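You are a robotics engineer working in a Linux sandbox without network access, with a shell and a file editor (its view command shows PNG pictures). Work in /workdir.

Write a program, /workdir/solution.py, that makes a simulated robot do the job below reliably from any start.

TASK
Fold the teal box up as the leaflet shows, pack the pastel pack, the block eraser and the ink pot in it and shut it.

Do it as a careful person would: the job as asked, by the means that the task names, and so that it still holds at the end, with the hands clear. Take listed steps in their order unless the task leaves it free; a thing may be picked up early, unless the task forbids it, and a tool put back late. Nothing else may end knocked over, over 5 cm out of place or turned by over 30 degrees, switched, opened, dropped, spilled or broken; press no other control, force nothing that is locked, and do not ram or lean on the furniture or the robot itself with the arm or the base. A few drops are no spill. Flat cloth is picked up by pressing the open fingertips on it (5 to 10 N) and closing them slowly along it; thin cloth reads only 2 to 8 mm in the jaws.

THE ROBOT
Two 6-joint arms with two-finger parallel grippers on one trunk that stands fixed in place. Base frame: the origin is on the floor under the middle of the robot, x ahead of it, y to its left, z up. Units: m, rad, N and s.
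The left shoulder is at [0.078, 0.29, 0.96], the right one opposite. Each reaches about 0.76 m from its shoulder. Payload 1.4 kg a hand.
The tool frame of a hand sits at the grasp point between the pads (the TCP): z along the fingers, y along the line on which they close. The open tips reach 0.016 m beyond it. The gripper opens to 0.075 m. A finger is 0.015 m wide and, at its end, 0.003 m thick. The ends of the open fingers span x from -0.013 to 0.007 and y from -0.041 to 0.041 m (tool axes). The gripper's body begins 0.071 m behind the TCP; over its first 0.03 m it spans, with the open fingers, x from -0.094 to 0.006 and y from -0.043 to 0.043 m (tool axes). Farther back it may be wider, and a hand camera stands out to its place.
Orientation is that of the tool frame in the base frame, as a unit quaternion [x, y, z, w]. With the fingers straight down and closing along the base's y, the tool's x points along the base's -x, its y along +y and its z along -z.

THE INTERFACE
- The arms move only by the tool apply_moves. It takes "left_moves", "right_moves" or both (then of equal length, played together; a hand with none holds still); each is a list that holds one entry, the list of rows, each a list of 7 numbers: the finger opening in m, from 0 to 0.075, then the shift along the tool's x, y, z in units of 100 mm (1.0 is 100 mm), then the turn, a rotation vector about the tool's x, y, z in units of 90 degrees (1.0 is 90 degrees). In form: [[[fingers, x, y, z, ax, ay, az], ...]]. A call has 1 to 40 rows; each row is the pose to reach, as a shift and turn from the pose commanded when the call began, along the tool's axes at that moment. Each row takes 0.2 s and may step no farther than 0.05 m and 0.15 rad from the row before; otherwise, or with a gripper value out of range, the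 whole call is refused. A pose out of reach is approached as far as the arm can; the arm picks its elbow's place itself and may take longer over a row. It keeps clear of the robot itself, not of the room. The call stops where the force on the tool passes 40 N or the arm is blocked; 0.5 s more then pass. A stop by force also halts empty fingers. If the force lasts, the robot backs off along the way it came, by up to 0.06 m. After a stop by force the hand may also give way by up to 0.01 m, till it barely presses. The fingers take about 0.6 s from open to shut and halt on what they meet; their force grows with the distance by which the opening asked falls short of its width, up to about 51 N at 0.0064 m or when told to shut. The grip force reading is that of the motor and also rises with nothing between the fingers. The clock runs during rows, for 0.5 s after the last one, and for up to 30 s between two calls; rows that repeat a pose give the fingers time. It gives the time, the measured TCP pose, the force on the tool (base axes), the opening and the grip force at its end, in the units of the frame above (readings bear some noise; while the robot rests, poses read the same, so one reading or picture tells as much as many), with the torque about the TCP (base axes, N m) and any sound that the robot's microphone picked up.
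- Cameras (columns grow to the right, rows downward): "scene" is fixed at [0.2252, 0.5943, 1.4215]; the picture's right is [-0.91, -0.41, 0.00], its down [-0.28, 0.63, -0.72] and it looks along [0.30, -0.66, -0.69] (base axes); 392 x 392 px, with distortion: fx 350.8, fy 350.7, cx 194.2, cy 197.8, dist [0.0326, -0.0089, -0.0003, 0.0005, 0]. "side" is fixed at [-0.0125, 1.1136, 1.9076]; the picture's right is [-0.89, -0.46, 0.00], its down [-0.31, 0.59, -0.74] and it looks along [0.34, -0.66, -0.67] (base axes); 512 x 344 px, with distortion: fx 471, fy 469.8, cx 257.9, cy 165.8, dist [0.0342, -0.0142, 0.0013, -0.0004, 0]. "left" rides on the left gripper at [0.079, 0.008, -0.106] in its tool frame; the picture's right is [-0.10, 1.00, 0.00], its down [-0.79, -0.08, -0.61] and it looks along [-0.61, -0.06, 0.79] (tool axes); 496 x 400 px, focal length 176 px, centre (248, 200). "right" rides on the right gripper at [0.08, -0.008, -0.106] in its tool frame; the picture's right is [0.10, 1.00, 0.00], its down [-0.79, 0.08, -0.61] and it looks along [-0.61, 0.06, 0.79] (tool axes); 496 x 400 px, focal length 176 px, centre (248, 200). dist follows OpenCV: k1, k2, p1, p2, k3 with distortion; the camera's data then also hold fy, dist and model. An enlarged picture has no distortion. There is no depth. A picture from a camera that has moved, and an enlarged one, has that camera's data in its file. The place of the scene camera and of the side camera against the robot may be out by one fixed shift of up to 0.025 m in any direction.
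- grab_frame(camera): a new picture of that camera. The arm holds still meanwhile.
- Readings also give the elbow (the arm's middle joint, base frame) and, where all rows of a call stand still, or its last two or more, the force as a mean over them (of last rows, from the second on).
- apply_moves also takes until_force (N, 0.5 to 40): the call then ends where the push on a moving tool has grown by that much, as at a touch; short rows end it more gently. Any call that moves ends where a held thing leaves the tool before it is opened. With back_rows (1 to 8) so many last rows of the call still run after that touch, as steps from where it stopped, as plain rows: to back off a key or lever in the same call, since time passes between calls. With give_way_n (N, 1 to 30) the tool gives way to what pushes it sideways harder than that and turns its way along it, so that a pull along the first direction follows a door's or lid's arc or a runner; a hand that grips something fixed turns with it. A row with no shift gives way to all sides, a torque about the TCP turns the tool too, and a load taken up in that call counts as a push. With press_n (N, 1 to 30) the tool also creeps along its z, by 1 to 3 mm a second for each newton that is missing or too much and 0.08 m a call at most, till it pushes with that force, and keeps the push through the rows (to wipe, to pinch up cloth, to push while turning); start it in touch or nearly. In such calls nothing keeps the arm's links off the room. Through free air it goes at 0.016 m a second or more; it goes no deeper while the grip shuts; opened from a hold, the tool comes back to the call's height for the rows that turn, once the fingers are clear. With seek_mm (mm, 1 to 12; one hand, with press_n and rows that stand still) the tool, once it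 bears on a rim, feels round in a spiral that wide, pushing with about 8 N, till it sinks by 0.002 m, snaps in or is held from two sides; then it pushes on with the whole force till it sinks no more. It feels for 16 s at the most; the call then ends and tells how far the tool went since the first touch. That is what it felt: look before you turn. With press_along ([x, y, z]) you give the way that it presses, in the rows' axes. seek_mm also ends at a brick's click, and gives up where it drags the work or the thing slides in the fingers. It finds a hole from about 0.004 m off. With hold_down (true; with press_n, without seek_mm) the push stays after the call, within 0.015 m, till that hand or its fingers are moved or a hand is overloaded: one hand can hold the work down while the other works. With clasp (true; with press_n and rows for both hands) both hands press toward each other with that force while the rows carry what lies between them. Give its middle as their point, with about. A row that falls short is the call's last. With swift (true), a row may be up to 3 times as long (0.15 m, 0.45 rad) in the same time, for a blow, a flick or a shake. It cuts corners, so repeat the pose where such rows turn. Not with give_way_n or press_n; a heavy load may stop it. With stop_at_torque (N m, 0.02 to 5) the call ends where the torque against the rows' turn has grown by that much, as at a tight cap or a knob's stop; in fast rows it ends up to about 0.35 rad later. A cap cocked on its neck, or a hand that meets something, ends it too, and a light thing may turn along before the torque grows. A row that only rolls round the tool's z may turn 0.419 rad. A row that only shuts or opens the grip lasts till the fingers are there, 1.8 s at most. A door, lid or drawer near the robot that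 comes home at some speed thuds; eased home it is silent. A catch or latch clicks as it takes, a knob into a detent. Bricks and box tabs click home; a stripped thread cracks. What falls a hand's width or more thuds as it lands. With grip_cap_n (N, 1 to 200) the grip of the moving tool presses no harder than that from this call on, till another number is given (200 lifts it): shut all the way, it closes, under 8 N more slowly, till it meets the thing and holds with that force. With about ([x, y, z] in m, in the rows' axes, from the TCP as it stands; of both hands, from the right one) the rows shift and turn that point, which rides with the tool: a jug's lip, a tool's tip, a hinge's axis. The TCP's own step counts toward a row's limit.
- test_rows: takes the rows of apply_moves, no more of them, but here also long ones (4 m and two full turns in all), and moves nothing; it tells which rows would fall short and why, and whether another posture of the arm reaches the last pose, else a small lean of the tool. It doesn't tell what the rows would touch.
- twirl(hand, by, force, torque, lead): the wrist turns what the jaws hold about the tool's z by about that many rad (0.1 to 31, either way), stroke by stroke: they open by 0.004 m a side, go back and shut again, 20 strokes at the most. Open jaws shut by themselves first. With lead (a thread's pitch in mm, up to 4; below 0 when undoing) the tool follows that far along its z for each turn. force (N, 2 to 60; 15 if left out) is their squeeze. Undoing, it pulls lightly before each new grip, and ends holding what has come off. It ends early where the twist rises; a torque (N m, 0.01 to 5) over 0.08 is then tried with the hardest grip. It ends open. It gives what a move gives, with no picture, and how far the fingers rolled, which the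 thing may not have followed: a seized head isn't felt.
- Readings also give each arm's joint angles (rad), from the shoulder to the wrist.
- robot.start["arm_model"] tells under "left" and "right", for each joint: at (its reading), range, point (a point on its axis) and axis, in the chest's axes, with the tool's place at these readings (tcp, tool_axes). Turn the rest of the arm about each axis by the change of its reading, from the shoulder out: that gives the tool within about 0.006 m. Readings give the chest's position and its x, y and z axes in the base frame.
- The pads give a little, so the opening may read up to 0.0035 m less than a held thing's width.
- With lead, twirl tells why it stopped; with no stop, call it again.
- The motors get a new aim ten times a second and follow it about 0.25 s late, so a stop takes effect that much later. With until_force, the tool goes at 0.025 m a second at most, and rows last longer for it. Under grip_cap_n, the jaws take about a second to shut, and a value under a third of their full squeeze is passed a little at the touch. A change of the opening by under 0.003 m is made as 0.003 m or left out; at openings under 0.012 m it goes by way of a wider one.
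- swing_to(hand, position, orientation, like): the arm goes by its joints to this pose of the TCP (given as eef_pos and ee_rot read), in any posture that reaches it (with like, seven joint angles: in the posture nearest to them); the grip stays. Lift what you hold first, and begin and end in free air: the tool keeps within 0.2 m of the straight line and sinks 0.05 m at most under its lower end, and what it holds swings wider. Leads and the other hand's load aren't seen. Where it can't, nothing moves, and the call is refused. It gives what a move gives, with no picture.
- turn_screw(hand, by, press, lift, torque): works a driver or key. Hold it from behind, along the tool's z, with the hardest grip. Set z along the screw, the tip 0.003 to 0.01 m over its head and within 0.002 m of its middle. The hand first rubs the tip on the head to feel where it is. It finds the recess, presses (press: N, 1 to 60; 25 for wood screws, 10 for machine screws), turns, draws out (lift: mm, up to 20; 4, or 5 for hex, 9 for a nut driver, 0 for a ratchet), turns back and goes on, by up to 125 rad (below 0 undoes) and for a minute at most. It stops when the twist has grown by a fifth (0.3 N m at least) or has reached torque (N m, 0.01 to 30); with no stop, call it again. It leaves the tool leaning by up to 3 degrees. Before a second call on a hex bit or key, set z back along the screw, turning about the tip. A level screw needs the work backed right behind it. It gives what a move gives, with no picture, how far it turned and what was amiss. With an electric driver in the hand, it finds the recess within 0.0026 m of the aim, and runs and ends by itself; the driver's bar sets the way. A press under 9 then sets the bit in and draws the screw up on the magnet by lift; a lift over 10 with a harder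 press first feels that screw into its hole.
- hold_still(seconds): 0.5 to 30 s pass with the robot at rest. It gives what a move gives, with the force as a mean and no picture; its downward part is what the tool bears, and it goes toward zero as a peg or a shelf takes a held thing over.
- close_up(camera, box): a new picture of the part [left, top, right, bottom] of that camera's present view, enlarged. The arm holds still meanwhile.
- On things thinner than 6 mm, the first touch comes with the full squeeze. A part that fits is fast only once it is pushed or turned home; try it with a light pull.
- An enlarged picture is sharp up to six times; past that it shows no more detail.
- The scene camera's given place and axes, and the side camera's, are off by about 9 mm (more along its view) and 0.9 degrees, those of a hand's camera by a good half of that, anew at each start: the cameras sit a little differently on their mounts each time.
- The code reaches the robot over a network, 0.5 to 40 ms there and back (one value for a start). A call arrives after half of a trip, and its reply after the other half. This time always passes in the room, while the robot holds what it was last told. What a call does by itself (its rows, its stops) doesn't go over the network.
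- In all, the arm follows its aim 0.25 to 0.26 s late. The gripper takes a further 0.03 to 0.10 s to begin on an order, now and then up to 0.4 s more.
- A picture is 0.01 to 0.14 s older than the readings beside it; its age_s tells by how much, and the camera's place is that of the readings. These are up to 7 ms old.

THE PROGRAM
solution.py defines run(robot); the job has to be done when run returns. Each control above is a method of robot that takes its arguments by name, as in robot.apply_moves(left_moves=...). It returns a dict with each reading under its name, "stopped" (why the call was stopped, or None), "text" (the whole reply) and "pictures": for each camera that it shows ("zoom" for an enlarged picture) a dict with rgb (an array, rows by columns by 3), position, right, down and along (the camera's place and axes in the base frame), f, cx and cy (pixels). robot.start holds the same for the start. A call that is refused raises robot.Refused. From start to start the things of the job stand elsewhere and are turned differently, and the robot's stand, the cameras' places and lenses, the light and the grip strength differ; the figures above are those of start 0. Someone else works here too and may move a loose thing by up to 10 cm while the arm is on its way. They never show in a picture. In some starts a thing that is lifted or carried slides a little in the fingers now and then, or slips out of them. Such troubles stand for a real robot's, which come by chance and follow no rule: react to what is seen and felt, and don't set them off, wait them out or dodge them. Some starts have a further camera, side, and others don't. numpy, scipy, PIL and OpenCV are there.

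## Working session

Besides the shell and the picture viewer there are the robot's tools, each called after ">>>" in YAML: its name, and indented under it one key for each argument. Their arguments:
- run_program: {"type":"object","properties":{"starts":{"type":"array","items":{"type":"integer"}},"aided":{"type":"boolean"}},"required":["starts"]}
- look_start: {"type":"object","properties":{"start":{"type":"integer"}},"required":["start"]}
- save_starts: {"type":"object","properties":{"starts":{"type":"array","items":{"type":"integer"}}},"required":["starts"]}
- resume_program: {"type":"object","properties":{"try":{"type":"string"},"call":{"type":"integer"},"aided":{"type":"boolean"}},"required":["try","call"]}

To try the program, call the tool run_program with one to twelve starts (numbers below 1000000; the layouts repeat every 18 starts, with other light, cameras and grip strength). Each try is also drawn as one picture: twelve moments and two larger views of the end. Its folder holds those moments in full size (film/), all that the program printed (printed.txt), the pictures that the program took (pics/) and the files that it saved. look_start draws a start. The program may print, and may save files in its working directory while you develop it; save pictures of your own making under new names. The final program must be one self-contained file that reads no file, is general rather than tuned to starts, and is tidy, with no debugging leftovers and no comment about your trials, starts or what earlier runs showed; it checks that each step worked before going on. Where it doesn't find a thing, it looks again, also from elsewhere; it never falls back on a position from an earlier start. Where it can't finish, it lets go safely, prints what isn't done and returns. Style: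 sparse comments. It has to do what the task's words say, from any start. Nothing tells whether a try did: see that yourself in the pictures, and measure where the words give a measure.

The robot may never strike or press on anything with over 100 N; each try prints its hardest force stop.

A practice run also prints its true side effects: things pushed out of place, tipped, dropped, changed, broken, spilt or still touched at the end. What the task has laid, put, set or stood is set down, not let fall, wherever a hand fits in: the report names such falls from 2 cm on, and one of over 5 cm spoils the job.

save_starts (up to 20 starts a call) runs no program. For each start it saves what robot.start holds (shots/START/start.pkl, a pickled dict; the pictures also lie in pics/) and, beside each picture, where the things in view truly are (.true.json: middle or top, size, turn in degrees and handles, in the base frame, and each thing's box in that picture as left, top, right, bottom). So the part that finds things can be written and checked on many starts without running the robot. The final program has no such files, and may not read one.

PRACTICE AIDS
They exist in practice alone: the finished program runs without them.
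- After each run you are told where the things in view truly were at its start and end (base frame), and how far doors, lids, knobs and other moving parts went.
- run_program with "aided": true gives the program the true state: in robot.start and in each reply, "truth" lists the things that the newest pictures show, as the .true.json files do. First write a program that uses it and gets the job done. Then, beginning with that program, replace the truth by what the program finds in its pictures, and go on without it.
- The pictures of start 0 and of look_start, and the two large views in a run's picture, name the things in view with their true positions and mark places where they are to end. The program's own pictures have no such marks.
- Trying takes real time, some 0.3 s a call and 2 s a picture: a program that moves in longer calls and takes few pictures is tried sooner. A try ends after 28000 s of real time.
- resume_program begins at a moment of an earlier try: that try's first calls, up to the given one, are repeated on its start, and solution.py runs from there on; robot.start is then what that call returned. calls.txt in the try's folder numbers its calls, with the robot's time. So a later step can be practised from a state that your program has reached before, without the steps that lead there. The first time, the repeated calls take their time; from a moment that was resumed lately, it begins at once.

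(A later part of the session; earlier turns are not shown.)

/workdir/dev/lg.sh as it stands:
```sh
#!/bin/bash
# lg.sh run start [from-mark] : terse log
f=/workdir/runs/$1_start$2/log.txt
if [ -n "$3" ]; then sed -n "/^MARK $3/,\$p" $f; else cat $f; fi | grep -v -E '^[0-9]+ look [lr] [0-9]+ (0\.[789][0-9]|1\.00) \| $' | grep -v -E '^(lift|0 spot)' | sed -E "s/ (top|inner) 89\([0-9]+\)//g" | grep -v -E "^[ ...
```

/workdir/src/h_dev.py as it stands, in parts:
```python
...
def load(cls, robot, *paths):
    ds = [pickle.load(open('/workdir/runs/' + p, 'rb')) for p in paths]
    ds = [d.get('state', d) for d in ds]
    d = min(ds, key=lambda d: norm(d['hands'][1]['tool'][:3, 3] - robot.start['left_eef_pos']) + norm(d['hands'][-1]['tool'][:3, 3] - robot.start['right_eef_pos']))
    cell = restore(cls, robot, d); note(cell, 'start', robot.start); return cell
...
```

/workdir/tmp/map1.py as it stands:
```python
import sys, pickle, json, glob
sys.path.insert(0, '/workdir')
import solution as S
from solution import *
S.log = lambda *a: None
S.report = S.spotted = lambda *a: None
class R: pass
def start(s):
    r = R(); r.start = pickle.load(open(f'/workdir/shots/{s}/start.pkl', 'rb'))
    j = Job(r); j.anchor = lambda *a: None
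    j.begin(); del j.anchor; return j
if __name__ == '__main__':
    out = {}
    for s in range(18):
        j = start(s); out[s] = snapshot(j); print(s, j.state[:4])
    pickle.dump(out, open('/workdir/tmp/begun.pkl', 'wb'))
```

```bash
cd /workdir; cat src/d_cell.py; cat src/h_dev.py
```

```text
# ---------------------------------------------------------------- the work cell

LASTING = np.radians(vec(1.5, 2.5, 2.5, 3, 3, 3))
LOCAL = np.radians(vec(0.3, 0.5, 0.6, 1, 0.8, 0.8))
MAP_CORNER, MAP_STEP, MAP_SIZE = vec(0.1, -0.45), 0.005, (160, 210)


class Cell:
    """Both arms and the box, with a running estimate of the box's place and of the arms' reading errors."""

    def __init__(self, robot):
        self.robot, self.blank = robot, Blank()
        self.angles, self.leeway, self.unsure, self.deepest = {}, {}, {}, {}
        self.clicks = self.setbacks = self.attempt = 0
        # State: box x, y, z, yaw; each arm's lasting and local joint errors; later the box's first place.
        self.state = np.r_[0.4, 0.1, 0.74, 0, np.zeros(24)]
        self.doubt = np.diag(np.r_[0.05, 0.05, 0.005, 0.1, LASTING, LOCAL, LASTING, LOCAL] ** 2)
        self.hands = {s: Hand(self, name.strip(), robot.start) for s, name in SIDES.items()}
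        self.things = [Thing('pastel pack', (0.045, 0.075, 0.017), 'yellow', (0.005, -0.049)),
                       Thing('block eraser', (0.028, 0.05, 0.016), 'pink', (0.005, 0.003)),
                       Thing('ink pot', (0.032, 0.032, 0.031), 'red', (0, 0.056), cap=(0.0105, 0.0185))]

    def call(self, control, **arguments):
        try:
            reply = getattr(self.robot, control)(**arguments)
        except self.robot.Refused as refusal:
            self.halt(str(refusal))
        for hand in self.hands.values():
            if hand.name + '_eef_pos' in reply:
                hand.read(reply)
        self.clicks += ''.join(re.findall('heard:.*', reply['text'])).count('click')
        note(self, control, reply)  #D
        return reply

    def halt(self, why):
        for hand in self.hands.values():
            hand.resume()
            hand.adrift = True
        raise Trouble(why)

    def box(self, state=None):
        state = self.state if state is None else state
        return frame(turn(UP, np.degrees(state[3])), state[:3])

    def mapped(self, state=None):
        """From the box's frame to the map's, which is tied to where the box first lay."""
        return self.first_place @ np.linalg.inv(self.box(self.state[28:])) @ self.box(state)

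    def errors(self, hand):
        first = 4 if hand.side > 0 else 16
        return np.arange(first, first + 6), np.arange(first + 6, first + 12)

    def offset(self, hand):
        return self.state[np.array(self.errors(hand))].sum(0)

    def unsettle(self, distance, degrees):
        """The box may have moved by about this much."""
        self.doubt[[0, 1, 3], [0, 1, 3]] += vec(distance, distance, np.radians(degrees)) ** 2

    def anchor(self, hand, q):
        """Swings a hand to these joint angles, which also makes the commanded pose known."""
        p, R, _ = hand.chain.forward(q)
        self.call('swing_to', hand=hand.name, position=p.tolist(),
                  orientation=Rotation.from_matrix(R).as_quat().tolist(), like=np.insert(q, 2, 0).tolist())
        hand.resume()
        hand.sent, hand.told, hand.adrift = frame(R, p), q, False

    def height(self):
        return max(self.blank.cloud(self.angles)[:, 2].max(), 0.06)

    def play(self, ways, **options):
        """Leads the hands through their stops, together."""
        before = {hand: dict(vars(hand)) for hand in ways}
        commands = {hand: [] for hand in ways}
        try:
            for stops in itertools.zip_longest(*ways.values(), fillvalue={}):
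                count = max(hand.rows_for(stop) for hand, stop in zip(ways, stops))
                for hand, stop in zip(ways, stops):
                    commands[hand] += hand.expand(stop, count)
        except Trouble:
            for hand in ways:
                vars(hand).update(before[hand])
            raise
        while any(commands.values()):
            splits = np.max([hand.strides(c) for hand, c in commands.items()], 0)
            for hand, c in commands.items():
                commands[hand] = [np.r_[(a + (b - a) * (i + 1) / n)[:6], b[6]]
                                  for a, b, n in zip([np.r_[hand.told, 0]] + c, c, splits) for i in range(n)]
            moves = {hand.name + '_moves': hand.rows(c[:40]) for hand, c in commands.items()}
            reply, options = self.call('apply_moves', **moves, **options), {}
            slip = re.search(r'stopped in row (\d+).*held thing left', reply['text'])
            commands = {hand: c[int(slip[1]) - 1 if slip else 40:] for hand, c in commands.items()}
            if slip:
                # Card that plays between loose fingers stops the call, and both arms then lose their lead.
                count = max(map(len, commands.values()))
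                for hand in self.hands.values():
                    hand.sent, hand.told, hand.adrift = hand.tool, hand.q, True
                    commands.setdefault(hand, [hand.command(hand.gap, hand.bias, hand.push)] * count)
            elif reply['stopped'] or 'out of reach' in reply['text']:
                self.halt('a move was cut short')

    def picture(self, camera):
        return View(self.call('grab_frame', camera=camera)['pictures'][camera])

    def camera(self, hand, x=None):
        """From the box's frame to the hand camera's; x holds a box place and joint errors."""
        x = np.r_[self.state[:4], self.offset(hand)] if x is None else x
        p, R, _ = hand.chain.forward(hand.q + x[4:10])
        return np.linalg.inv(frame(R, p) @ hand.mount) @ self.box(x)

    def calibrate(self, hand):
        """Shifts the camera's mount so that the open fingertips lie where they show, against several backgrounds."""
        tips, views = np.array([[0.006, s * 0.0396, TIP] for s in SIDES]), []
        for x, y in (0.3, 0.16), (0.36, 0.1), (0.3, 0.05), (0.38, 0.03), (0.33, 0):
            self.anchor(hand, hand.overhead(x, hand.side * y))
            views.append(self.picture(hand.name))
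        self.anchor(hand, hand.parked())

        def shown(shift):
            return views[0].pixel(apply(np.linalg.inv(hand.mount), tips - shift)).ravel()

        def sighted(guess):
            found = (view.fingertip(guess) for view in views)
            return np.median([tip for tip in found if tip is not None] or [guess], 0)

        goal, shift = np.ravel([sighted(guess) for guess in shown(ZERO).reshape(2, 2)]), ZERO
        log('tips', *(' '.join('-' if t is None else '%.1f,%.1f' % tuple(t - g) for t in (v.fingertip(g) for v in views)) + ' |' for g in shown(ZERO).reshape(2, 2)))  #D
        for _ in range(3):
            J = np.array([shown(shift + d) - shown(shift) for d in np.eye(3) * 1e-4]).T / 1e-4
            shift = shift + np.linalg.lstsq(J, goal - shown(shift), rcond=None)[0]
        hand.mount = frame(np.eye(3), shift) @ hand.mount

    def match(self, hand, view, x, doubt, angles, free, reaches, hidden=()):
        """Fits box place, joint errors (x) and the free hinges (name: doubt) to the edges in a view."""
        start = np.r_[self.state[:4], self.offset(hand), [angles.get(k, 0) for k in free]]
        x, skip = np.r_[x, start[10:]], self.blank.branch(hidden)
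        prior = np.diag(np.r_[np.zeros(10), [d ** -2.0 for d in free.values()]])
        prior[:10, :10] = np.linalg.inv(doubt)
        probes = np.diag(np.r_[np.full(10, 1e-5), np.full(len(free), 1e-2)])

        def model(x):
            return self.camera(hand, x), {**angles, **dict(zip(free, x[10:]))}

        def misses(x):
            T, folds = model(x)
            P = np.einsum('nij,nj->ni', (T @ self.blank.stack(folds))[owner, :3], local)
            return ((view.pixel(P) - goal) * way).sum(1)

        for reach in reaches:
            owner, local, P, across = self.blank.outline(*model(x), view.focal)
            at, way, off, usable, found = view.edges(P, across, reach)
            usable, found = usable & ~skip[owner], found & ~skip[owner]
            owner, local, way = owner[found], np.c_[local[found], np.ones(found.sum())], way[found]
            goal, blur = at[found] + off[found, None] * way, max(0.7, reach / 4)
            for _ in range(3):
                miss = misses(x)
                J = np.array([(misses(x + d) - miss) / d.sum() for d in probes]).T
                weight = 0.3 / (blur * (1 + (miss / blur) ** 2)) ** 2
                information = J.T @ (J * weight[:, None]) + prior
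                x = x - np.linalg.solve(information, J.T @ (weight * miss) + prior @ (x - start))
        hits = int((abs(misses(x)) < 1.5).sum())
        return dict(x=x[:10], angles=model(x)[1], doubt=np.linalg.inv(information), free=list(free), hits=hits,
                    share=hits / max(usable.sum(), 1))

    def agreement(self, hand, view, x, angles):
        _, _, P, across = self.blank.outline(self.camera(hand, x), angles, view.focal)
        _, _, off, usable, found = view.edges(P, across, 3)
        return (found * np.exp(-(off / 2) ** 2) - 0.35 * usable).sum()

    def fit(self, hand, view, wide=False):
        """The best reading of a view, with the unsure hinges anywhere between their bounds."""
        lasting, local = self.errors(hand)
        posture = np.r_[hand.q * [1, 1, 1, 1, 1, 0.5], hand.push / 15]
        kept = np.exp(-0.02 - norm(posture - hand.looked_from) / 0.8)
        self.state[local] *= kept
        self.doubt[local] *= kept
        self.doubt[:, local] *= kept
        self.doubt[local, local] += (1 - kept ** 2) * LOCAL ** 2
        hand.looked_from = posture
        pick = np.eye(len(self.state))[np.r_[0:4, lasting]]
        pick[range(4, 10), local] = 1
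        doubt, ranges = pick @ self.doubt @ pick.T, self.unsure
        angles = {**self.angles, **{k: np.clip(self.angles.get(k, 0), *r) for k, r in ranges.items()}}
        folded = {k: d for k, d in self.leeway.items() if k not in ranges}
        best = self.match(hand, view, pick @ self.state, doubt, angles, folded, (12, 8, 5, 3), ranges)
        step, yaws = (0.025, (0, 0.12, -0.12, 0.25, -0.25)) if wide else (0.01, (0,))
        for yaw, way in itertools.product(yaws, (ZERO, U, -U, V, -V)):
            if best['share'] > 0.85 and best['hits'] > 100:
                break
            x = pick @ self.state + np.r_[step * way, yaw, np.zeros(6)]
            other = self.match(hand, view, x, doubt, angles, folded, (24, 14, 8, 5, 3), ranges)
            best = max(best, other, key=lambda f: f['hits'])
        pairs = [(self.blank.parent[k], k) for k in ranges if self.blank.parent[k] in ranges and len(ranges) < 4]
        for names in pairs + [(k,) for k in ranges] * min(len(ranges), 2):
            scans = (np.linspace(*ranges[k], int(np.ptp(ranges[k]) / (1 + 2 * len(names))) + 2) for k in names)
            best['angles'] = max(({**best['angles'], **dict(zip(names, a))} for a in itertools.product(*scans)), key=lambda a: (
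                self.agreement(hand, view, best['x'], a) - 0.04 * sum(abs(a[k] - angles[k]) for k in names)))
        if ranges:
            best = self.match(hand, view, best['x'], doubt, best['angles'],
                              {**folded, **dict.fromkeys(ranges, 8)}, (5, 3, 3))
        return dict(best, pick=pick, before=doubt)

    def accept(self, fit):
        pick, before = fit['pick'], fit['before']
        gain = self.doubt @ pick.T @ np.linalg.inv(before)
        self.state = self.state + gain @ (fit['x'] - pick @ self.state)
        self.doubt = self.doubt - gain @ (before - fit['doubt'][:10, :10]) @ gain.T
        self.doubt = (self.doubt + self.doubt.T) / 2
        self.angles, self.unsure = fit['angles'], {}
        self.leeway.update(zip(fit['free'], np.hypot(np.diag(fit['doubt'])[10:] ** 0.5, 1.5).clip(2, 8)))

    def expect(self, name, angle, low, high):
        """A hinge is about to move; the next look reads it anew."""
        self.angles[name], self.unsure[name] = angle, (low, high)

    def look(self, hand):
        view = self.picture(hand.name)
        seen(self, hand, view)  #D
        fit = self.fit(hand, view)
        if fit['share'] < 0.7:
            doubt = self.doubt.copy()
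            self.unsettle(0.03, 10)
            moved = self.fit(hand, view, wide=True)
            fit, self.doubt = (moved, self.doubt) if moved['hits'] > 1.15 * fit['hits'] else (fit, doubt)
        report(self, hand, view, fit)  #D
        if fit['hits'] < 40 or fit['share'] < 0.52:
            raise Trouble('the box is not seen where it should be')
        self.accept(fit)

    def peek(self, hand, held=None):
        """A look that counts only if it shows the box well; some hinges may be held at other angles meanwhile."""
        view, before = self.picture(hand.name), (self.angles, self.unsure)
        if held:
            self.angles, self.unsure = {**self.angles, **held}, {}
        seen(self, hand, view)  #D
        fit = self.fit(hand, view)
        report(self, hand, view, fit)  #D
        if fit['hits'] > 60 and fit['share'] > 0.66:
            self.accept(fit)
        if held:
            self.angles, self.unsure = before
        return view, fit['share']

    def search(self, hand, view):
        """Seeks the box all over the table."""
        T = self.camera(hand) @ np.linalg.inv(self.box())
        votes = np.pad(np.where(view.teal > 0.3, 1, -1) * ~view.blocked, 1)
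        places = lattice(np.arange(0.2, 0.65, 0.015), np.arange(-0.2, 0.4, 0.015), [self.state[2]])
        points, guesses = self.blank.surface(self.angles), []
        for yaw in range(-180, 180, 6):
            at = view.pixel(apply(T, places)[:, None] + points @ (T[:3, :3] @ turn(UP, yaw)).T)
            col, row = np.clip(at + 1.5, 0, np.array(votes.shape[::-1]) - 1).astype(int).T
            score = votes[row, col].sum(0)
            guesses.append((score.max(), *places[score.argmax(), :2], yaw))
        best, fits, before = max(guesses), [], self.state[:4].copy()
        reverse = max(g for g in guesses if abs(wrap(g[3] - best[3])) > 120)
        self.unsettle(0.05, 8)
        for x, y, yaw in (*before[:2], np.degrees(before[3])), best[1:], reverse[1:]:
            self.state[[0, 1, 3]] = x, y, np.radians(yaw)
            fits.append((self.fit(hand, view), self.state[:4].copy()))
        # The folded tray looks much the same from either end.
        odds = 0.15 * (self.angles.get('front', 0) > 60)
        fit, place = max(fits, key=lambda f: f[0]['hits'] * (1 + odds * np.cos(f[1][3] - before[3])))
        good = fit['hits'] > 90 and fit['share'] > 0.65
        self.state[:4] = place if good else before
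        if good:
            self.accept(fit)
        report(self, hand, view, fit)  #D
        return good

    def spot(self, hand, view, thing, least=0.45):
        """Whether a view shows the thing; its pose is noted then, in the box's frame once it lies within."""
        if thing.packed and thing.screened(np.linalg.inv(self.camera(hand))[:3, 3]):
            return True
        match, pose = thing.seek(view, self.camera(hand) @ np.linalg.inv(self.mapped()), self.mapped()[2, 3])
        spotted(self, hand, view, thing, match, pose)  #D
        if match < least or match < least + 0.25 and self.clearance(pose[None, :3, 3])[0] < 0:
            return False
        held = np.linalg.inv(self.mapped()) @ pose
        thing.packed = (abs(apply(held, thing.corners)) < (0.066, 0.104, 1)).all()
        thing.pose, thing.stowed = held if thing.packed else pose, thing.packed and thing.fits(held, 0.006)
        return True

    def lies(self, thing):
        """Its pose in the box's frame."""
        return thing.pose if thing.packed else np.linalg.inv(self.mapped()) @ thing.pose

    def chart(self, views):
        """Maps the table's front edge and each place's distance from the big things round the flat blank."""
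        twin = np.r_[0:28, 0:4]
        self.state, self.doubt, self.first_place = self.state[twin], self.doubt[np.ix_(twin, twin)], self.box()
        places = lattice(*map(range, MAP_SIZE), [0]) * MAP_STEP + np.r_[MAP_CORNER, self.state[2]]
        places, wood = apply(np.linalg.inv(self.box()), places).reshape(*MAP_SIZE, 3), 0
        for hand, view in views.items():
            at = view.pixel(apply(self.camera(hand), places)).astype('f4')
            wood = wood | cv2.remap(view.colour['wood'].astype('u1'), at, None, cv2.INTER_NEAREST)
        wood = cv2.morphologyEx(wood, cv2.MORPH_OPEN, np.ones((3, 3)))
        card = np.any([inside(places[..., :2], polygon) for polygon in self.blank.polygon.values()], 0)
        free = wood | cv2.dilate(card.astype('u1'), np.ones((5, 5)))
        lane = abs(np.arange(MAP_SIZE[1]) * MAP_STEP + MAP_CORNER[1] - 0.11) < 0.25
        starts = wood.argmax(0)[lane & wood.any(0) & (wood.argmax(0) == free.argmax(0))]
        row = int(np.mean(np.percentile(starts, (15, 70)))) if len(starts) else 30
        free[:row + 5] = 1
        taken = cv2.morphologyEx(1 - free, cv2.MORPH_OPEN, np.ones((13, 13)))
        self.distance = np.subtract(*(cv2.distanceTransform(a, cv2.DIST_L2, 5) for a in (1 - taken, taken))) * MAP_STEP
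        # Seen from before it, the table's front face passes for a strip of its top.
        edge, eye = MAP_CORNER[0] + row * MAP_STEP, (self.box() @ np.linalg.inv(self.camera(hand)))[0, 3]
        self.edge = edge + 0.005 + 0.2 * max(0, edge - eye)

    def clearance(self, points):
        return map_coordinates(self.distance, ((points[..., :2] - MAP_CORNER) / MAP_STEP).T, order=1).T

    def room(self, points, tall=0, but=None):
        """How far each of these places on the map is from other things; from the big ones by tall less."""
        room = self.clearance(points) - tall
        for thing in self.things:
            if thing.pose is not None and not thing.packed and thing is not but:
                room = np.minimum(room, thing.gap(thing.pose, points))
        return room
import pickle, time
whole = run
np.set_printoptions(precision=3, suppress=True, linewidth=200)
class D: n = 0; ang = {}; said = {}; things = {}; box = None; t = 0; keep = True; red = 0.55; verbose = False; trial = lambda part: {'side': (10, 11), 'wing': (15, 12), 'flap': (0, 18)}[part]
def log(*a):
    with open('log.txt', 'a') as f: print(*a, file=f)
NAMES = {'front wall': 'front', 'wall top': 'top', 'inner wall': 'inner', 'back wall': 'back', 'lid flap': 'flap', 'left lid wing': 'left wing', 'right lid wing': 'right wing'}
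def short(k): return ''.join(w[0] for w in k.split()).upper() if ' ' in k else k
def ints(x): return ','.join('%d' % round(v) for v in x)
def mm(x): return ints(np.array(x) * 1e3)
KNOWN = ('t:', 'left_', 'right_', 'chest', 'left joints', 'right joints', 'truth', 'stops so')
def note(cell, control, r):
    D.n += control != 'start'; D.t = r.get('t', D.t)
    for t in r.get('truth', []):
        n = t['name']; D.things[n] = t
        if n == 'folded red t-shirt' and t['centre'][2] > 0.762: D.things['shirt'] = t
        if n == 'teal box': D.box = t
        elif 'now' in t: D.ang[NAMES.get(n[9:], n[9:])] = t['now']
    if control in ('apply_moves', 'hold_still', 'swing_to'):
        for l in r['text'].split('\n'):
            if l.strip() and not l.startswith(KNOWN): log('   >>', D.n, l[:220])
def changes():
    out = []
    if D.box:
        b = (*D.box['centre'][:2], wrap(D.box['yaw'] + 90), D.box['tilt'])
        o = D.said.get('box')
        if o is None or (abs(np.subtract(b, o)) > [0.0015, 0.0015, 0.5, 0.5]).any(): out.append('box %.3f %.3f %.0f t%.0f' % b); D.said['box'] = b
    for k in 'shirt', 'pastel pack', 'block eraser', 'ink pot':
        if k in D.things:
            b = (*D.things[k]['centre'][:2], D.things[k]['yaw']); o = D.said.get(k)
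            if o is None or (abs(np.subtract(b, o)) > [0.004, 0.004, 3]).any():
                D.said[k] = b
                if o is not None and (k == 'shirt' or D.ang.get('flap', 0) < 30): out.append('MOVED %s %s,%d' % (k.split()[-1], mm(np.subtract(b, o)[:2]), b[2] - o[2]))
    for k, a in D.ang.items():
        if abs(a - D.said.get(k, 0)) > 1: out.append('%s %.0f' % (short(k), a)); D.said[k] = a
    return ' '.join(out)
def say(tag, *hands):
    log(D.n, tag, ' '.join('%s@%s e%s f%s g%.0f' % (h.name[0], mm(h.at), mm(h.at - h.goal[0]), ints(h.feel()), h.opening * 1e3) for h in hands), '|', changes())
def seen(cell, hand, view):
    if D.keep: pickle.dump(dict(state=snapshot(cell), hand=hand.side, rgb=view.rgb, f=view.focal, c=view.centre, truth=dict(D.ang)), open('look_%03d.pkl' % D.n, 'wb'))
def overlay(cell, hand, view, fit, k=2):
    im = cv2.resize(view.rgb[..., ::-1].copy(), None, fx=k, fy=k, interpolation=cv2.INTER_CUBIC)
    _, _, P, W = cell.blank.outline(cell.camera(hand, fit['x']), fit['angles'], view.focal); u, n, off, usable, found = view.edges(P, W, 3)
    for p, a, b, o in zip(u, usable, found, off):
        if abs(p).max() < 2000: cv2.circle(im, tuple(np.round(((p + 0.5) * k - 0.5) * 16).astype(int).tolist()), 20, (0, 255, 255) if b and abs(o) < 1.5 else (0, 0, 255) if a else (255, 0, 255), -1, cv2.LINE_AA, 4)
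    return im
def report(cell, hand, view, fit, *more):
    cv2.imwrite('fit_%03d.jpg' % D.n, overlay(cell, hand, view, fit))
    bad = ['%s %.0f(%.0f)' % (short(k), a, D.ang.get(k, np.nan)) for k, a in fit['angles'].items() if not abs(a - D.ang.get(k, -99)) < 2.5]
    log(D.n, 'look', hand.name[0], fit['hits'], '%.2f' % fit['share'], *bad, *more, '|', changes())
def truly(thing):
    t = D.things.get(thing.name)
    if not t or not D.box: return None
    a = D.box['yaw'] + 90
    return np.r_[(turn(UP, -a) @ (np.array(t['centre']) - D.box['centre']))[:2], t['yaw'] - a, t['centre'][2] - 0.74, t.get('tilt', 0)]
def spotted(cell, hand, view, thing, match, pose):
    out = ''
    if pose is not None:
        T = np.linalg.inv(cell.mapped()) @ pose; t = truly(thing)
        out = mm(T[:2, 3]) + ',%.0f' % bearing(*T[:2, 0])
        if t is not None: out += ' err %s,%.0f' % (mm(T[:2, 3] - t[:2]), wrap(bearing(*T[:2, 0]) - t[2], 90 if thing.name == 'ink pot' else 180)) + (' TILT %.0f' % t[4] if t[4] > 3 else '')
    if D.keep: pickle.dump(dict(state=snapshot(cell), hand=hand.side, rgb=view.rgb, f=view.focal, c=view.centre, truth=truly(thing), name=thing.name), open('spot_%03d.pkl' % D.n, 'wb'))
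    log(D.n, 'spot', hand.name[0], thing.name.split()[1], '%.2f' % match, out)
def snapshot(cell):
    return dict(cell={k: v for k, v in vars(cell).items() if k not in ('robot', 'hands', 'blank', 'things')}, things=[(t.pose, t.packed, t.stowed) for t in cell.things], hands={s: {k: v for k, v in vars(h).items() if k != 'cell'} | {'chain': vars(h.chain)} for s, h in cell.hands.items()}, D=dict(n=D.n, ang=D.ang))
def mark(cell, tag):
    pickle.dump(snapshot(cell), open('state_%s.pkl' % tag, 'wb')); log('MARK', tag, D.n, 't%.0f' % D.t, {short(k): round(v) for k, v in D.ang.items() if abs(v) > 1})
def restore(cls, robot, d):
    cell = cls(type('R', (), dict(start=pickle.load(open('/workdir/shots/0/start.pkl', 'rb'))))); vars(cell).update(d['cell']); cell.robot, cell.hands = robot, {}
    for t, p in zip(cell.things, d.get('things', [])): t.pose, t.packed, t.stowed = (*p, p[1])[:3]
    for s, v in d['hands'].items():
        h = cell.hands[s] = Hand.__new__(Hand); vars(h).update(v); h.cell = cell; h.chain = Chain.__new__(Chain); vars(h.chain).update(v['chain'])
    for h in cell.hands.values(): h.looked_from = np.resize(np.r_[h.looked_from, ZERO], 9)
    if len(cell.state) == 28 and hasattr(cell, 'edge'): w = np.r_[0:28, 0:4]; cell.state, cell.doubt, cell.first_place = cell.state[w], cell.doubt[np.ix_(w, w)], cell.box()
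    D.n = d['D']['n']; D.ang = dict(d['D']['ang'])
    return cell
def load(cls, robot, *paths):
    ds = [pickle.load(open('/workdir/runs/' + p, 'rb')) for p in paths]
    ds = [d.get('state', d) for d in ds]
    d = min(ds, key=lambda d: norm(d['hands'][1]['tool'][:3, 3] - robot.start['left_eef_pos']) + norm(d['hands'][-1]['tool'][:3, 3] - robot.start['right_eef_pos']))
    cell = restore(cls, robot, d); note(cell, 'start', robot.start); return cell
def guarded(main):
    def run(robot):
        try: main(robot)
        except Trouble as e: log('TROUBLE', e, D.n, changes())
        except Exception:
            import traceback; log(traceback.format_exc()[-900:])
    return run
```

```bash
cd /workdir; for d in runs/0[56]*; do f=$d/log.txt; [ -f $f ] || continue; if grep -q '^MARK 11\|took r' $f; then n=$(grep -c 'took [rl]' $f); s=$(grep -A1 'took [rl]' $f | grep 'held thing left' | sed -E 's/.*>> ([0-9]+) stopped in row ([0-9]+).*/\1:row\2/' | tr '\n' ' '); echo -n "${d#runs/}($n) $s; "; fi; done; echo; dev/lg.sh 068 78 11 | grep -v drop | grep -B3 -A14 'held thing' | head -50
```

```text
054_start15(2) ; 055_start0(3) ; 055_start15(3) ; 055_start7(4) ; 058_start0(0) ; 059_start10(3) ; 059_start11(4) ; 059_start13(3) ; 059_start2(4) 414:row11 ; 059_start3(3) ; 059_start4(10) ; 059_start5(5) ; 059_start6(3) ; 059_start8(4) ; 059_start9(3) ; 063_start18(4) ; 063_start19(5) ; 063_start20(3) ; 063_start25(4) ; 063_start26(4) ; 063_start27(3) ; 063_start32(3) ; 063_start34(4) ; 063_start35(3) ; 064_start19(5) ; 064_start21(3) ; 064_start22(4) ; 064_start23(2) ; 064_start24(3) ; 064_start27(3) ; 064_start28(4) 382:row23 ; 064_start29(4) ; 064_start30(4) ; 064_start31(4) 373:row7 ; 064_start34(4) ; 066_start33(3) ; 066_start37(5) ; 066_start38(3) ; 066_start39(3) ; 066_start40(2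) ; 066_start41(5) 436:row17 ; 066_start42(4) 404:row21 ; 066_start44(3) ; 066_start48(4) ; 066_start49(3) ; 066_start52(10) ; 067_start53(3) ; 067_start54(4) ; 067_start55(5) ; 067_start56(4) ; 067_start57(3) ; 067_start58(4) ; 067_start59(4) ; 067_start60(3) ; 067_start61(4) ; 067_start62(4) ; 067_start63(3) ; 067_start64(3) ; 068_start65(5) 363:row16 ; 068_start66(5) ; 068_start67(3) ; 068_start68(3) ; 068_start69(3) ; 068_start70(4) 426:row23 ; 068_start73(5) ; 068_start76(4) 424:row16 ; 068_start77(4) ; 068_start78(4) 397:row18 ; 068_start81(3) ; 068_start94(4) ; 
393 spot r pot 0.87 201,-316,-51 err -6,-3,-2
plan block eraser 6 28 1/4 -15/4 -3,7
396 took r@18,-295,-1 e0,-2,-3 f0,0,0 g27 | 
   >> 397 stopped in row 18 (right hand): the held thing left the tool; the commanded pose is now the measured one
398 over r@2,14,61 e5,7,1 f-1,-1,0 g0 | 
398 put r@2,14,61 e5,7,1 f-1,-1,0 g0 | 
399 !! pack the things: the right hand does not reach  | 
408 look r 138 0.56 | 
408 spot r pack 0.95 1,-51,-90 err 0,-3,-1
408 spot r eraser 0.85 0,-234,-105 err -2,-6,-1
408 spot r pot 0.79 199,-319,126 err -8,-7,-5
plan block eraser 6 28 -15/0 -15/0 -11,7
412 look r 157 0.80 lid 3(-1) | 
412 spot r eraser 0.90 1,-229,-104 err -1,-1,-0
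412 spot r pot 0.38 202,-314,41 err -4,-1,0
plan block eraser 6 28 -14/0 -15/0 -3,7
418 took r@1,-232,-1 e0,-3,-3 f0,0,-1 g27 | 
419 over r@2,15,59 e5,8,0 f0,-1,1 g27 | 
```

```bash
cd /workdir; sed -n 95,285p src/b_model.py
```

```text
            R, t = T[:3, :3], T[:3, 3]
            normal = R[:, 2] * -np.sign(R[:, 2] @ t)
            k = (t @ normal + HALF) / np.minimum(rays @ normal, -1e-9)
            hit = inside((rays * k[:, None] - t) @ R[:, :2], polygon) & (k > 0) & (skip != i)
            depth[hit] = np.minimum(depth[hit], k[hit])
        return depth

    def outline(self, T, angles, focal):
        """Where teal ends in a view: panel, place on it, place before the camera, outward direction."""
        frames = T @ self.stack(angles)
        R = frames[self.owner, :3, :3]
        P = np.einsum('nij,nj->ni', R, self.point) + frames[self.owner, :3, 3]
        along, normal = np.einsum('nij,nj->ni', R, self.along), R[:, :, 2]
        out, distance = np.cross(along, normal), norm(P)
        ray, pixel = P / distance[:, None], distance[:, None] / focal
        facing, cut = -(normal * ray).sum(1), self.face != 0
        own = np.where(cut, facing * self.face, abs(facing)) > 0.08
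        bare = cut & (-(out * ray).sum(1) * 2 * HALF > 0.7 * pixel[:, 0])
        normal = normal * self.face[:, None]
        across = np.cross(along, ray)
        across *= (np.sign((across * np.where(bare[:, None], -normal, out)).sum(1)) / (norm(across) + 1e-9))[:, None]
        shift = HALF * np.where(cut[:, None], normal, across)
        P = P + shift
        inner, outer = ((self.depth(frames, P + k * pixel * across, self.owner) - 1) * distance for k in (-1.5, 2))
        bare &= outer > 0.002
        keep = np.where(own, (inner > -0.001) & (bare | np.isinf(outer)), bare & (inner > 0.002) & np.isfinite(inner))
        keep &= P[:, 2] > 0.02
        for F in frames:
            if abs(F[:3, 2] @ F[:3, 3]) < 0.012:
                keep &= bare & np.isfinite(self.depth(frames, P - 4 * pixel * across, -1)) | (
                    abs((P - F[:3, 3]) @ F[:3, 2]) > 0.004)
        local = self.point[keep] + np.einsum('nji,nj->ni', R[keep], shift[keep])
        return self.owner[keep], local, P[keep], across[keep]


class View:
    """A picture with its lens."""

    def __init__(self, picture):
        self.rgb, self.focal = picture['rgb'], picture['f']
        self.centre = vec(picture['cx'], picture['cy']) - 0.5
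        self.scale = vec(self.focal, picture.get('fy', self.focal))
        self.bend = picture.get('dist', [0, 0])
        axes = np.array([picture['right'], picture['down'], picture['along']]).T
        self.pose = frame(Rotation.from_matrix(axes).as_matrix(), picture['position'])
        self.smooth = cv2.GaussianBlur(self.rgb.astype('f4'), (0, 0), 0.6)
        self.grey = self.smooth.mean(2)
        self.tint = self.smooth[..., 1:].mean(2) - self.smooth[..., 0]
        self.teal = self.tint / (self.grey + 20)
        card = self.teal > 0.3
        level, hue = np.median([self.grey[card], self.teal[card]], 1) if card.sum() > 50 else (100, 0.5)
        self.teal += 0.5 * (0.5 - hue)
        dull = (abs(self.teal) < 0.17) | (self.grey < 0.36 * level) & (self.teal < 0.3)
        chroma = -np.diff(np.log(self.smooth + 12))
        table = (abs(chroma - WOOD) < 0.13).all(2) & (self.grey > 60)
        usual, light = (np.median(chroma[table], 0), np.median(self.grey[table])) if table.sum() > 500 else (WOOD, 140)
        a, b = (chroma - usual).transpose(2, 0, 1)
        wood = (abs(a) < 0.07) & (abs(b) < 0.13) & (self.grey > 45)
        self.colour = dict(wood=wood, dark=(dull | (self.grey < 0.62 * light)) & (self.teal < 0.3),
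                           yellow=(a < 0.13) & (a > -0.3) & (b > 0.27), pink=(a > 0.05) & (b < -0.33),
                           red=(a > 0.42) & (abs(b + 0.15) < 0.2) & (self.smooth[..., 0] > 60))
        hiding = (dull & (self.grey < 0.85 * light) | self.colour['yellow'] | self.colour['pink']).astype('u1')
        self.blocked = cv2.dilate(cv2.morphologyEx(hiding, cv2.MORPH_OPEN, np.ones((5, 5))), np.ones((5, 5))) > 0

    def pixel(self, P):
        x = P[..., :2] / np.maximum(P[..., 2:], 1e-3)
        r2 = np.minimum((x * x).sum(-1, keepdims=True), 1)
        return x * (1 + self.bend[0] * r2 + self.bend[1] * r2 * r2) * self.scale + self.centre

    def edges(self, P, across, reach):
        """Seeks the nearest end of teal across each point, within reach pixels."""
        at = self.pixel(P)
        way = self.pixel(P + 1e-4 * across) - at
        way /= norm(way)[:, None] + 1e-12
        size = np.array(self.teal.shape[::-1])
        col, row = np.clip(np.round(at).astype(int), 0, size - 1).T
        usable = (at > 3).all(1) & (at < size - 4).all(1) & ~self.blocked[row, col]
        steps = np.arange(-reach - 2, reach + 2.1, 0.5)
        lines = (at[:, None] + steps[None, :, None] * way[:, None]).transpose(2, 0, 1)[::-1]
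        teal, tint = (map_coordinates(a, lines, order=1, mode='nearest') for a in (self.teal, self.tint))
        drop = tint[:, 3:-5] - tint[:, 5:-3]
        good = (teal[:, :-8] > 0.25) & (teal[:, 1:-7] - teal[:, 7:-1] > 0.25)
        good &= map_coordinates(self.blocked, lines[:, :, 4:-4], order=0, mode='nearest') == 0
        good[:, 1:-1] &= (drop[:, 1:-1] >= drop[:, :-2]) & (drop[:, 1:-1] > drop[:, 2:])
        good[:, [0, -1]] = False
        i, j = np.arange(len(at)), np.argmin(np.where(good, abs(steps[4:-4]), 1e3), 1).clip(1, drop.shape[1] - 2)
        a, b, c = drop[i, j - 1], drop[i, j], drop[i, j + 1]
        off = steps[4:-4][j] + 0.25 * np.clip((c - a) / np.maximum(2 * b - a - c, 1e-6), -1, 1)
        return at, way, off, usable, usable & good[i, j]

    def fingertip(self, guess, reach=22, zoom=4):
        grey = cv2.GaussianBlur(self.rgb.astype('f4').max(2), (0, 0), 0.5)
        patch = cv2.getRectSubPix(grey, (2 * reach, 2 * reach), tuple(map(float, guess)))
        patch = cv2.resize(patch, None, fx=zoom, fy=zoom, interpolation=cv2.INTER_CUBIC)
        band = reach * zoom // 2
        dark, light = np.percentile(patch[-band:], 12), np.median(patch[:band])
        count, label = cv2.connectedComponents((patch < dark + min(0.5 * (light - dark), 45)).astype('u1'))
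        rooted = np.bincount(label[-1], minlength=count)
        rooted[0] = 0
        rows, cols = np.nonzero(label == rooted.argmax())
        if light < 1.35 * dark + 10 or rooted.max() == 0 or rows.min() < 2:
            return None
        end = rows < rows.min() + 0.16 * band
        return guess + vec(cols[end].mean() + 0.5, rows.min()) / zoom - reach


class Thing:
    """A block to be packed, known by its size and by the colour of itself or of its cap."""

    def __init__(self, name, size, colour, slot, cap=None):
        self.name, self.size, self.colour = name, vec(*size), colour
        self.slot = frame(turn(UP, 90), vec(*slot, 2 * HALF))
        self.corners = self.size * lattice((-0.5, 0.5), (-0.5, 0.5), (0, 1))
        self.stances = [[self.corners]]
        if cap:
            radius, low = cap
            mark = np.array([turn(UP, a) @ vec(radius, 0, z) for a in range(0, 360, 30) for z in (low, size[2])])
            upright, middle = [mark, np.minimum(self.corners, vec(1, 1, low))], self.corners.mean(0)
            self.stances = [upright, [(part - middle) @ turn(V, 90) + middle for part in upright]]
        self.forget()

    def forget(self):
        self.pose, self.packed, self.stowed = None, False, False

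    def fits(self, pose, slack=0):
        """Whether, lying so in the box, it leaves room for the flap, the wings and the back wall."""
        u, v, _ = apply(pose, self.corners).T
        return max(-0.044 - u.min(), (u.max() - 0.054) / 3, abs(v).max() - 0.082) < slack

    def top(self, pose):
        return apply(pose, self.size * lattice(np.linspace(-0.5, 0.5, 5), np.linspace(-0.5, 0.5, 5), [1]))

    def gap(self, pose, points):
        """How far beside it, lying so, each of these points is."""
        return (abs(apply(np.linalg.inv(pose), points)) - self.size / 2)[..., :2].max(-1)

    def screened(self, eye):
        """Whether the box's walls hide a part of it from there."""
        corners = apply(self.pose, self.corners)
        return (abs(corners + (eye - corners) * (0.045 - corners[:, 2:]) / (eye[2] - corners[:, 2:])) > (0.06, 0.1, 1)).any()

    def seek(self, view, T, level):
        """How well, and in what pose, the thing explains a blot of its colour. T leads from the base to the camera."""
        mask = cv2.morphologyEx(view.colour[self.colour].astype('u1'), cv2.MORPH_CLOSE, np.ones((5, 5)))
        back, fits = np.linalg.inv(T), [(0, 0, None)]
        for contour in cv2.findContours(mask, cv2.RETR_EXTERNAL, cv2.CHAIN_APPROX_NONE)[0]:
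            hull = cv2.convexHull(contour)
            ray = back[:3, :3] @ np.r_[(contour.mean((0, 1)) - view.centre) / view.scale, 1]
            for shapes, odds in zip(self.stances, (1, 0.8)):
                start = back[:3, 3] + ray * (level + shapes[0][:, 2].mean() - back[2, 3]) / min(ray[2], -0.05)
                if cv2.contourArea(hull) > 8 and ray[2] < -0.1 and 0.1 < start[0] < 0.85 and abs(start[1]) < 0.5:
                    match, pose = self.explain(view, T, hull, vec(*start[:2], level), shapes)
                    fits.append((odds * match, match, pose))
        return max(fits, key=lambda fit: fit[0])[1:]

    def explain(self, view, T, hull, start, shapes):
        """Fits the coloured part to a blot, and the body under it, if any, to what is dark round the blot."""
        def pose(x):
            R = turn(UP, 4 * x[2])
            return frame(R, start + vec(x[0], x[1], 0) / 1e3 - R @ shapes[0].mean(0) * [1, 1, 0])

        def outline(points, x):
            return cv2.convexHull(view.pixel(apply(T @ pose(x), points)).astype('f4'))[:, 0]

        def cover(polygon, grown=0):
            edge = np.roll(polygon, -1, 0) - polygon
            normal = np.c_[-edge[:, 1], edge[:, 0]] / (norm(edge)[:, None] + 1e-9)
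            return np.clip((grid @ normal.T - (normal * polygon).sum(1)).min(1) + 0.5 + grown, 0, 1)

        def covers(x):
            masks = [cover(outline(points, x)) for points in shapes]
            far, near = (norm(apply(T @ pose(x), shapes[i].mean(0))) for i in (0, -1))
            return masks[0] * (1 - masks[-1] * (far > near)), masks[-1]

        def cost(x):
            return -sum(mask @ vote for mask, vote in zip(covers(x), votes[:len(shapes)]))

        if not 0.18 < cv2.contourArea(hull) / cv2.contourArea(outline(shapes[0], ZERO)) < 2:
            return 0, None
        shown = view.pixel(apply(T, start + (0.02 + self.size[1] / 2) * lattice((-1, 1), (-1, 1), (0, 0.7))))
        low, high = np.clip([shown.min(0), shown.max(0)], 0, view.grey.shape[::-1]).astype(int)
        grid = lattice(*map(range, low, high)).astype(int)
        own, dark = cover(hull[:, 0], 0.8), view.colour['dark'][grid[:, 1], grid[:, 0]]
        votes = np.maximum(2 * own - 1, 0.7 * dark - 1), np.maximum(own, dark) - 0.5
        guess = min((vec(0, 0, a / 4) for a in range(0, 360, 14)), key=cost)
        x = minimize(cost, guess, method='Nelder-Mead',
                     options=dict(initial_simplex=guess + 3 * np.eye(4, 3), xatol=0.1, fatol=0.1)).x
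        mark, body = covers(x)
        return mark @ own / (np.maximum(mark, own).sum() + 1) * (body @ np.maximum(own, dark)) / (body.sum() + 1), pose(x)
```

```bash
cd /workdir; python3 -c "
import cv2,pickle,numpy as np
ims=[pickle.load(open('runs/068_start70/spot_%d.pkl'%n,'rb'))['rgb'][...,::-1] for n in (459,462)]+[pickle.load(open('runs/068_start76/spot_%d.pkl'%n,'rb'))['rgb'][...,::-1] for n in (435,486)]
cv2.imwrite('tmp/v.png',cv2.resize(np.vstack([np.hstack(ims[:2]),np.hstack(ims[2:])]),None,fx=1.4,fy=1.4,interpolation=cv2.INTER_CUBIC))
"; for d in runs/06[3-8]*; do f=$d/log.txt; [ -f $f ] && echo -n "${d#runs/}:$(grep -c ' tucked ' $f) "; done
```

```text
063_start18:3 063_start19:0 063_start20:2 063_start22:0 063_start25:3 063_start26:2 063_start27:5 063_start30:0 063_start32:2 063_start33:0 063_start34:0 063_start35:1 064_start19:1 064_start21:1 064_start22:1 064_start23:0 064_start24:3 064_start27:0 064_start28:1 064_start29:1 064_start30:1 064_start31:3 064_start33:0 064_start34:2 066_start33:1 066_start37:1 066_start38:1 066_start39:3 066_start40:0 066_start41:1 066_start42:1 066_start44:1 066_start45:0 066_start48:1 066_start49:1 066_start52:0 067_start53:1 067_start54:1 067_start55:1 067_start56:1 067_start57:1 067_start58:0 067_start59:1 067_start60:1 067_start61:1 067_start62:1 067_start63:2 067_start64:1 068_start65:1 068_start66:1 068_start67:1 068_start68:1 068_start69:1 068_start70:0 068_start73:1 068_start76:3 068_start77:1 068_start78:1 068_start81:1 068_start94:1 
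```

View /workdir/tmp/v.png

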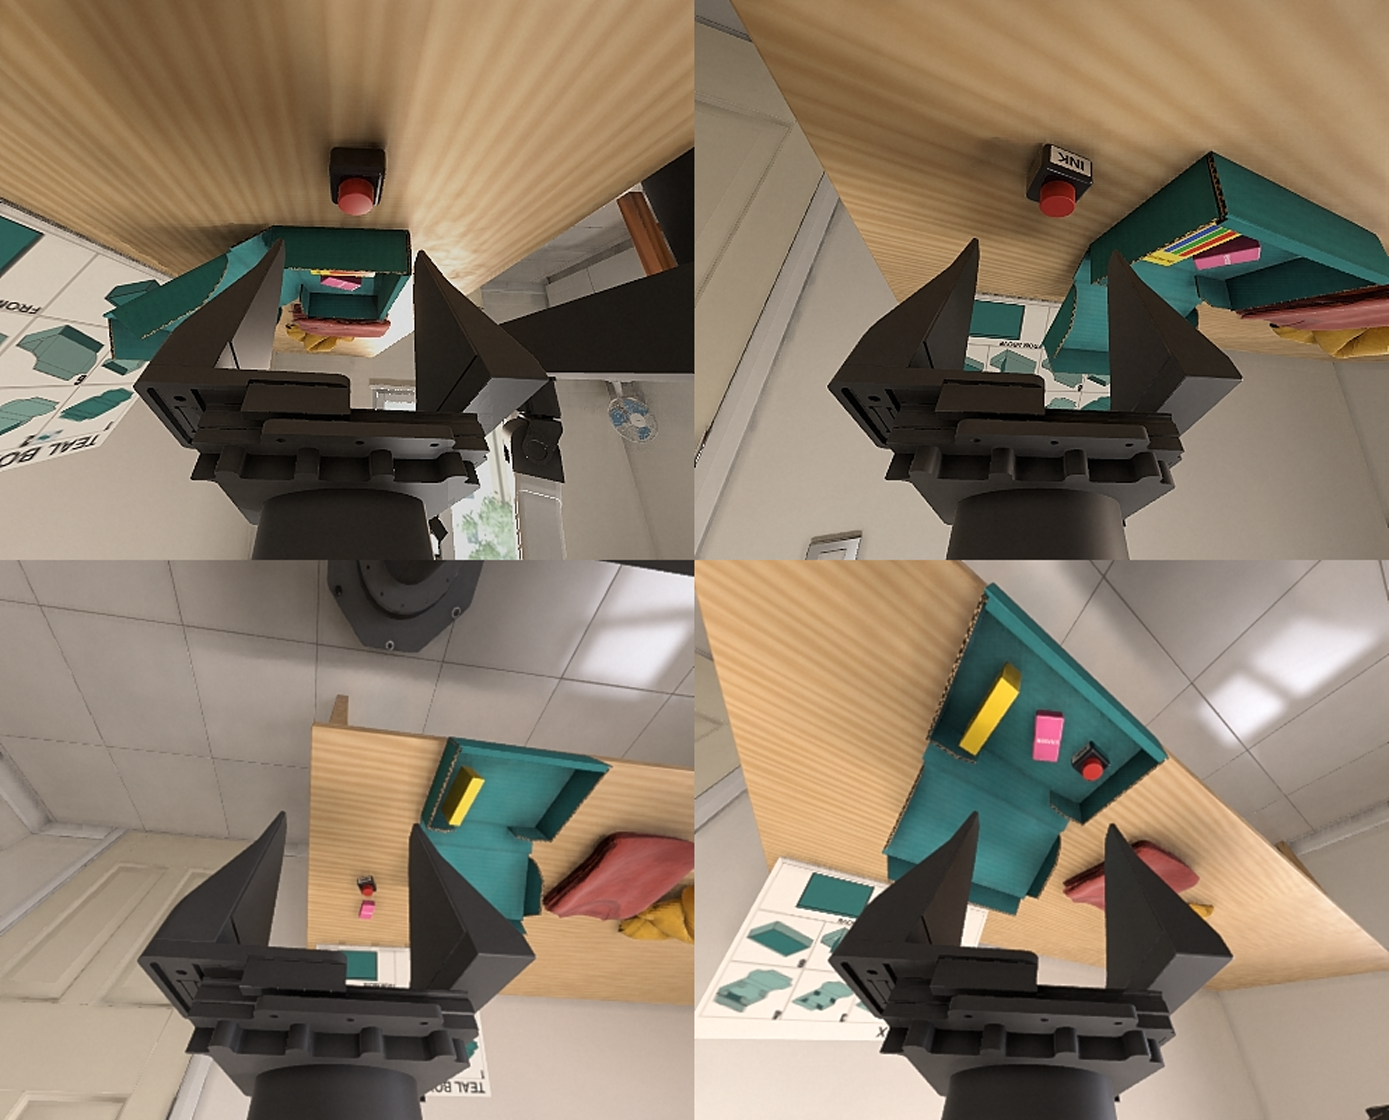

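```bash
cd /workdir/tmp; cat rep9.py | head -30; cat ../dev/b.sh; cat ../dev/m1.py; cat ../dev/x9.py; ls ../runs/06[4-8]*/spot_*.pkl | wc -l; df -h /workdir | tail -1
```

```text
from map1 import *
import re
j = restore(Job, R(), pickle.load(open('/workdir/runs/067_start58/spot_511.pkl', 'rb'))['state'])
S.log = lambda *a: None
t = j.things[1]; h = j.hands[-1]
t.pose = j.box() @ frame(turn(UP, -91), vec(0.350, -0.142, 0))
poses, w = next(j.fetches(h, t))
pts = j.hindrances(t)
print(poses[0][1].round(2), j.angles['back'], j.angles['flap'])
q = None
for p in np.linspace(poses[0][0], poses[-1][0], 13):
    q = h.solve(p, poses[0][1], 0, q)
    c, r = h.chain.balls(q + j.offset(h)); c = apply(np.linalg.inv(j.box()), c)
    d = (norm(c[:, None] - pts) - r[:, None]).min(1)
    print(mm(p), mm([spare(pts, (p, poses[0][1]), 0)]), d.argmin(), mm([d.min()]))
print('edges')
for d in sorted(glob.glob('/workdir/runs/06[3-7]_start*')):
    try: st = pickle.load(open(d + '/state_00.pkl', 'rb'))
    except Exception: continue
    sp = pickle.load(open(sorted(glob.glob(d + '/spot_*.pkl'))[0], 'rb'))['state']
    m = re.search(r'box (0\.\d+) ', open(d + '/log.txt').read())
    s = int(d.split('start')[1]) % 18
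    cam = [apply(np.linalg.inv(k.camera(h) @ np.linalg.inv(k.box())), ZERO) for k in [restore(Job, R(), sp)] for h in k.hands.values()]
    if m: print('%d:%.0f/%.0f' % (s, 1e3 * (st['cell']['edge'] - sp['cell']['state'][0] + float(m[1])), 1e3 * (cam[0][0]- sp['cell']['state'][0] + float(m[1]))), end=' ')
#!/bin/bash
# b.sh experiment.py : dev build
cd /workdir && cat src/a_math.py src/b_model.py src/c_arm.py src/d_cell.py src/e_*.py src/f_run.py src/h_dev.py $1 > solution.py && echo "run = guarded(main)" >> solution.py && python3 -c "import solution" && echo built
def main(robot):
    try: whole(robot)
    finally:
        r = robot.hold_still(seconds=3); note(None, 'hold_still', r); log('MARK end', D.n, 't%.0f' % D.t, {short(k): round(v) for k, v in D.ang.items() if abs(v) > 1})
STATES = ['055_start0/state_12.pkl', '055_start7/state_12.pkl', '055_start15/state_12.pkl', '055_start8/state_01.pkl']
def main(robot):
    j = load(Job, robot, *STATES)
    reversed_ = j.ahead < 0
    for i, (what, done, step) in enumerate(j.steps()):
        if 'pack' in what: continue
        j.achieve(what, done, step, tries=2 if 'shut' not in what else 1)
        mark(j, '%02d' % i)
        if reversed_ and 'turn' in what: return
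    j.let_go()
    j.call('hold_still', seconds=20)
    mark(j, 'end')
452
/dev/vda        252G   11G   72G  13% /
```

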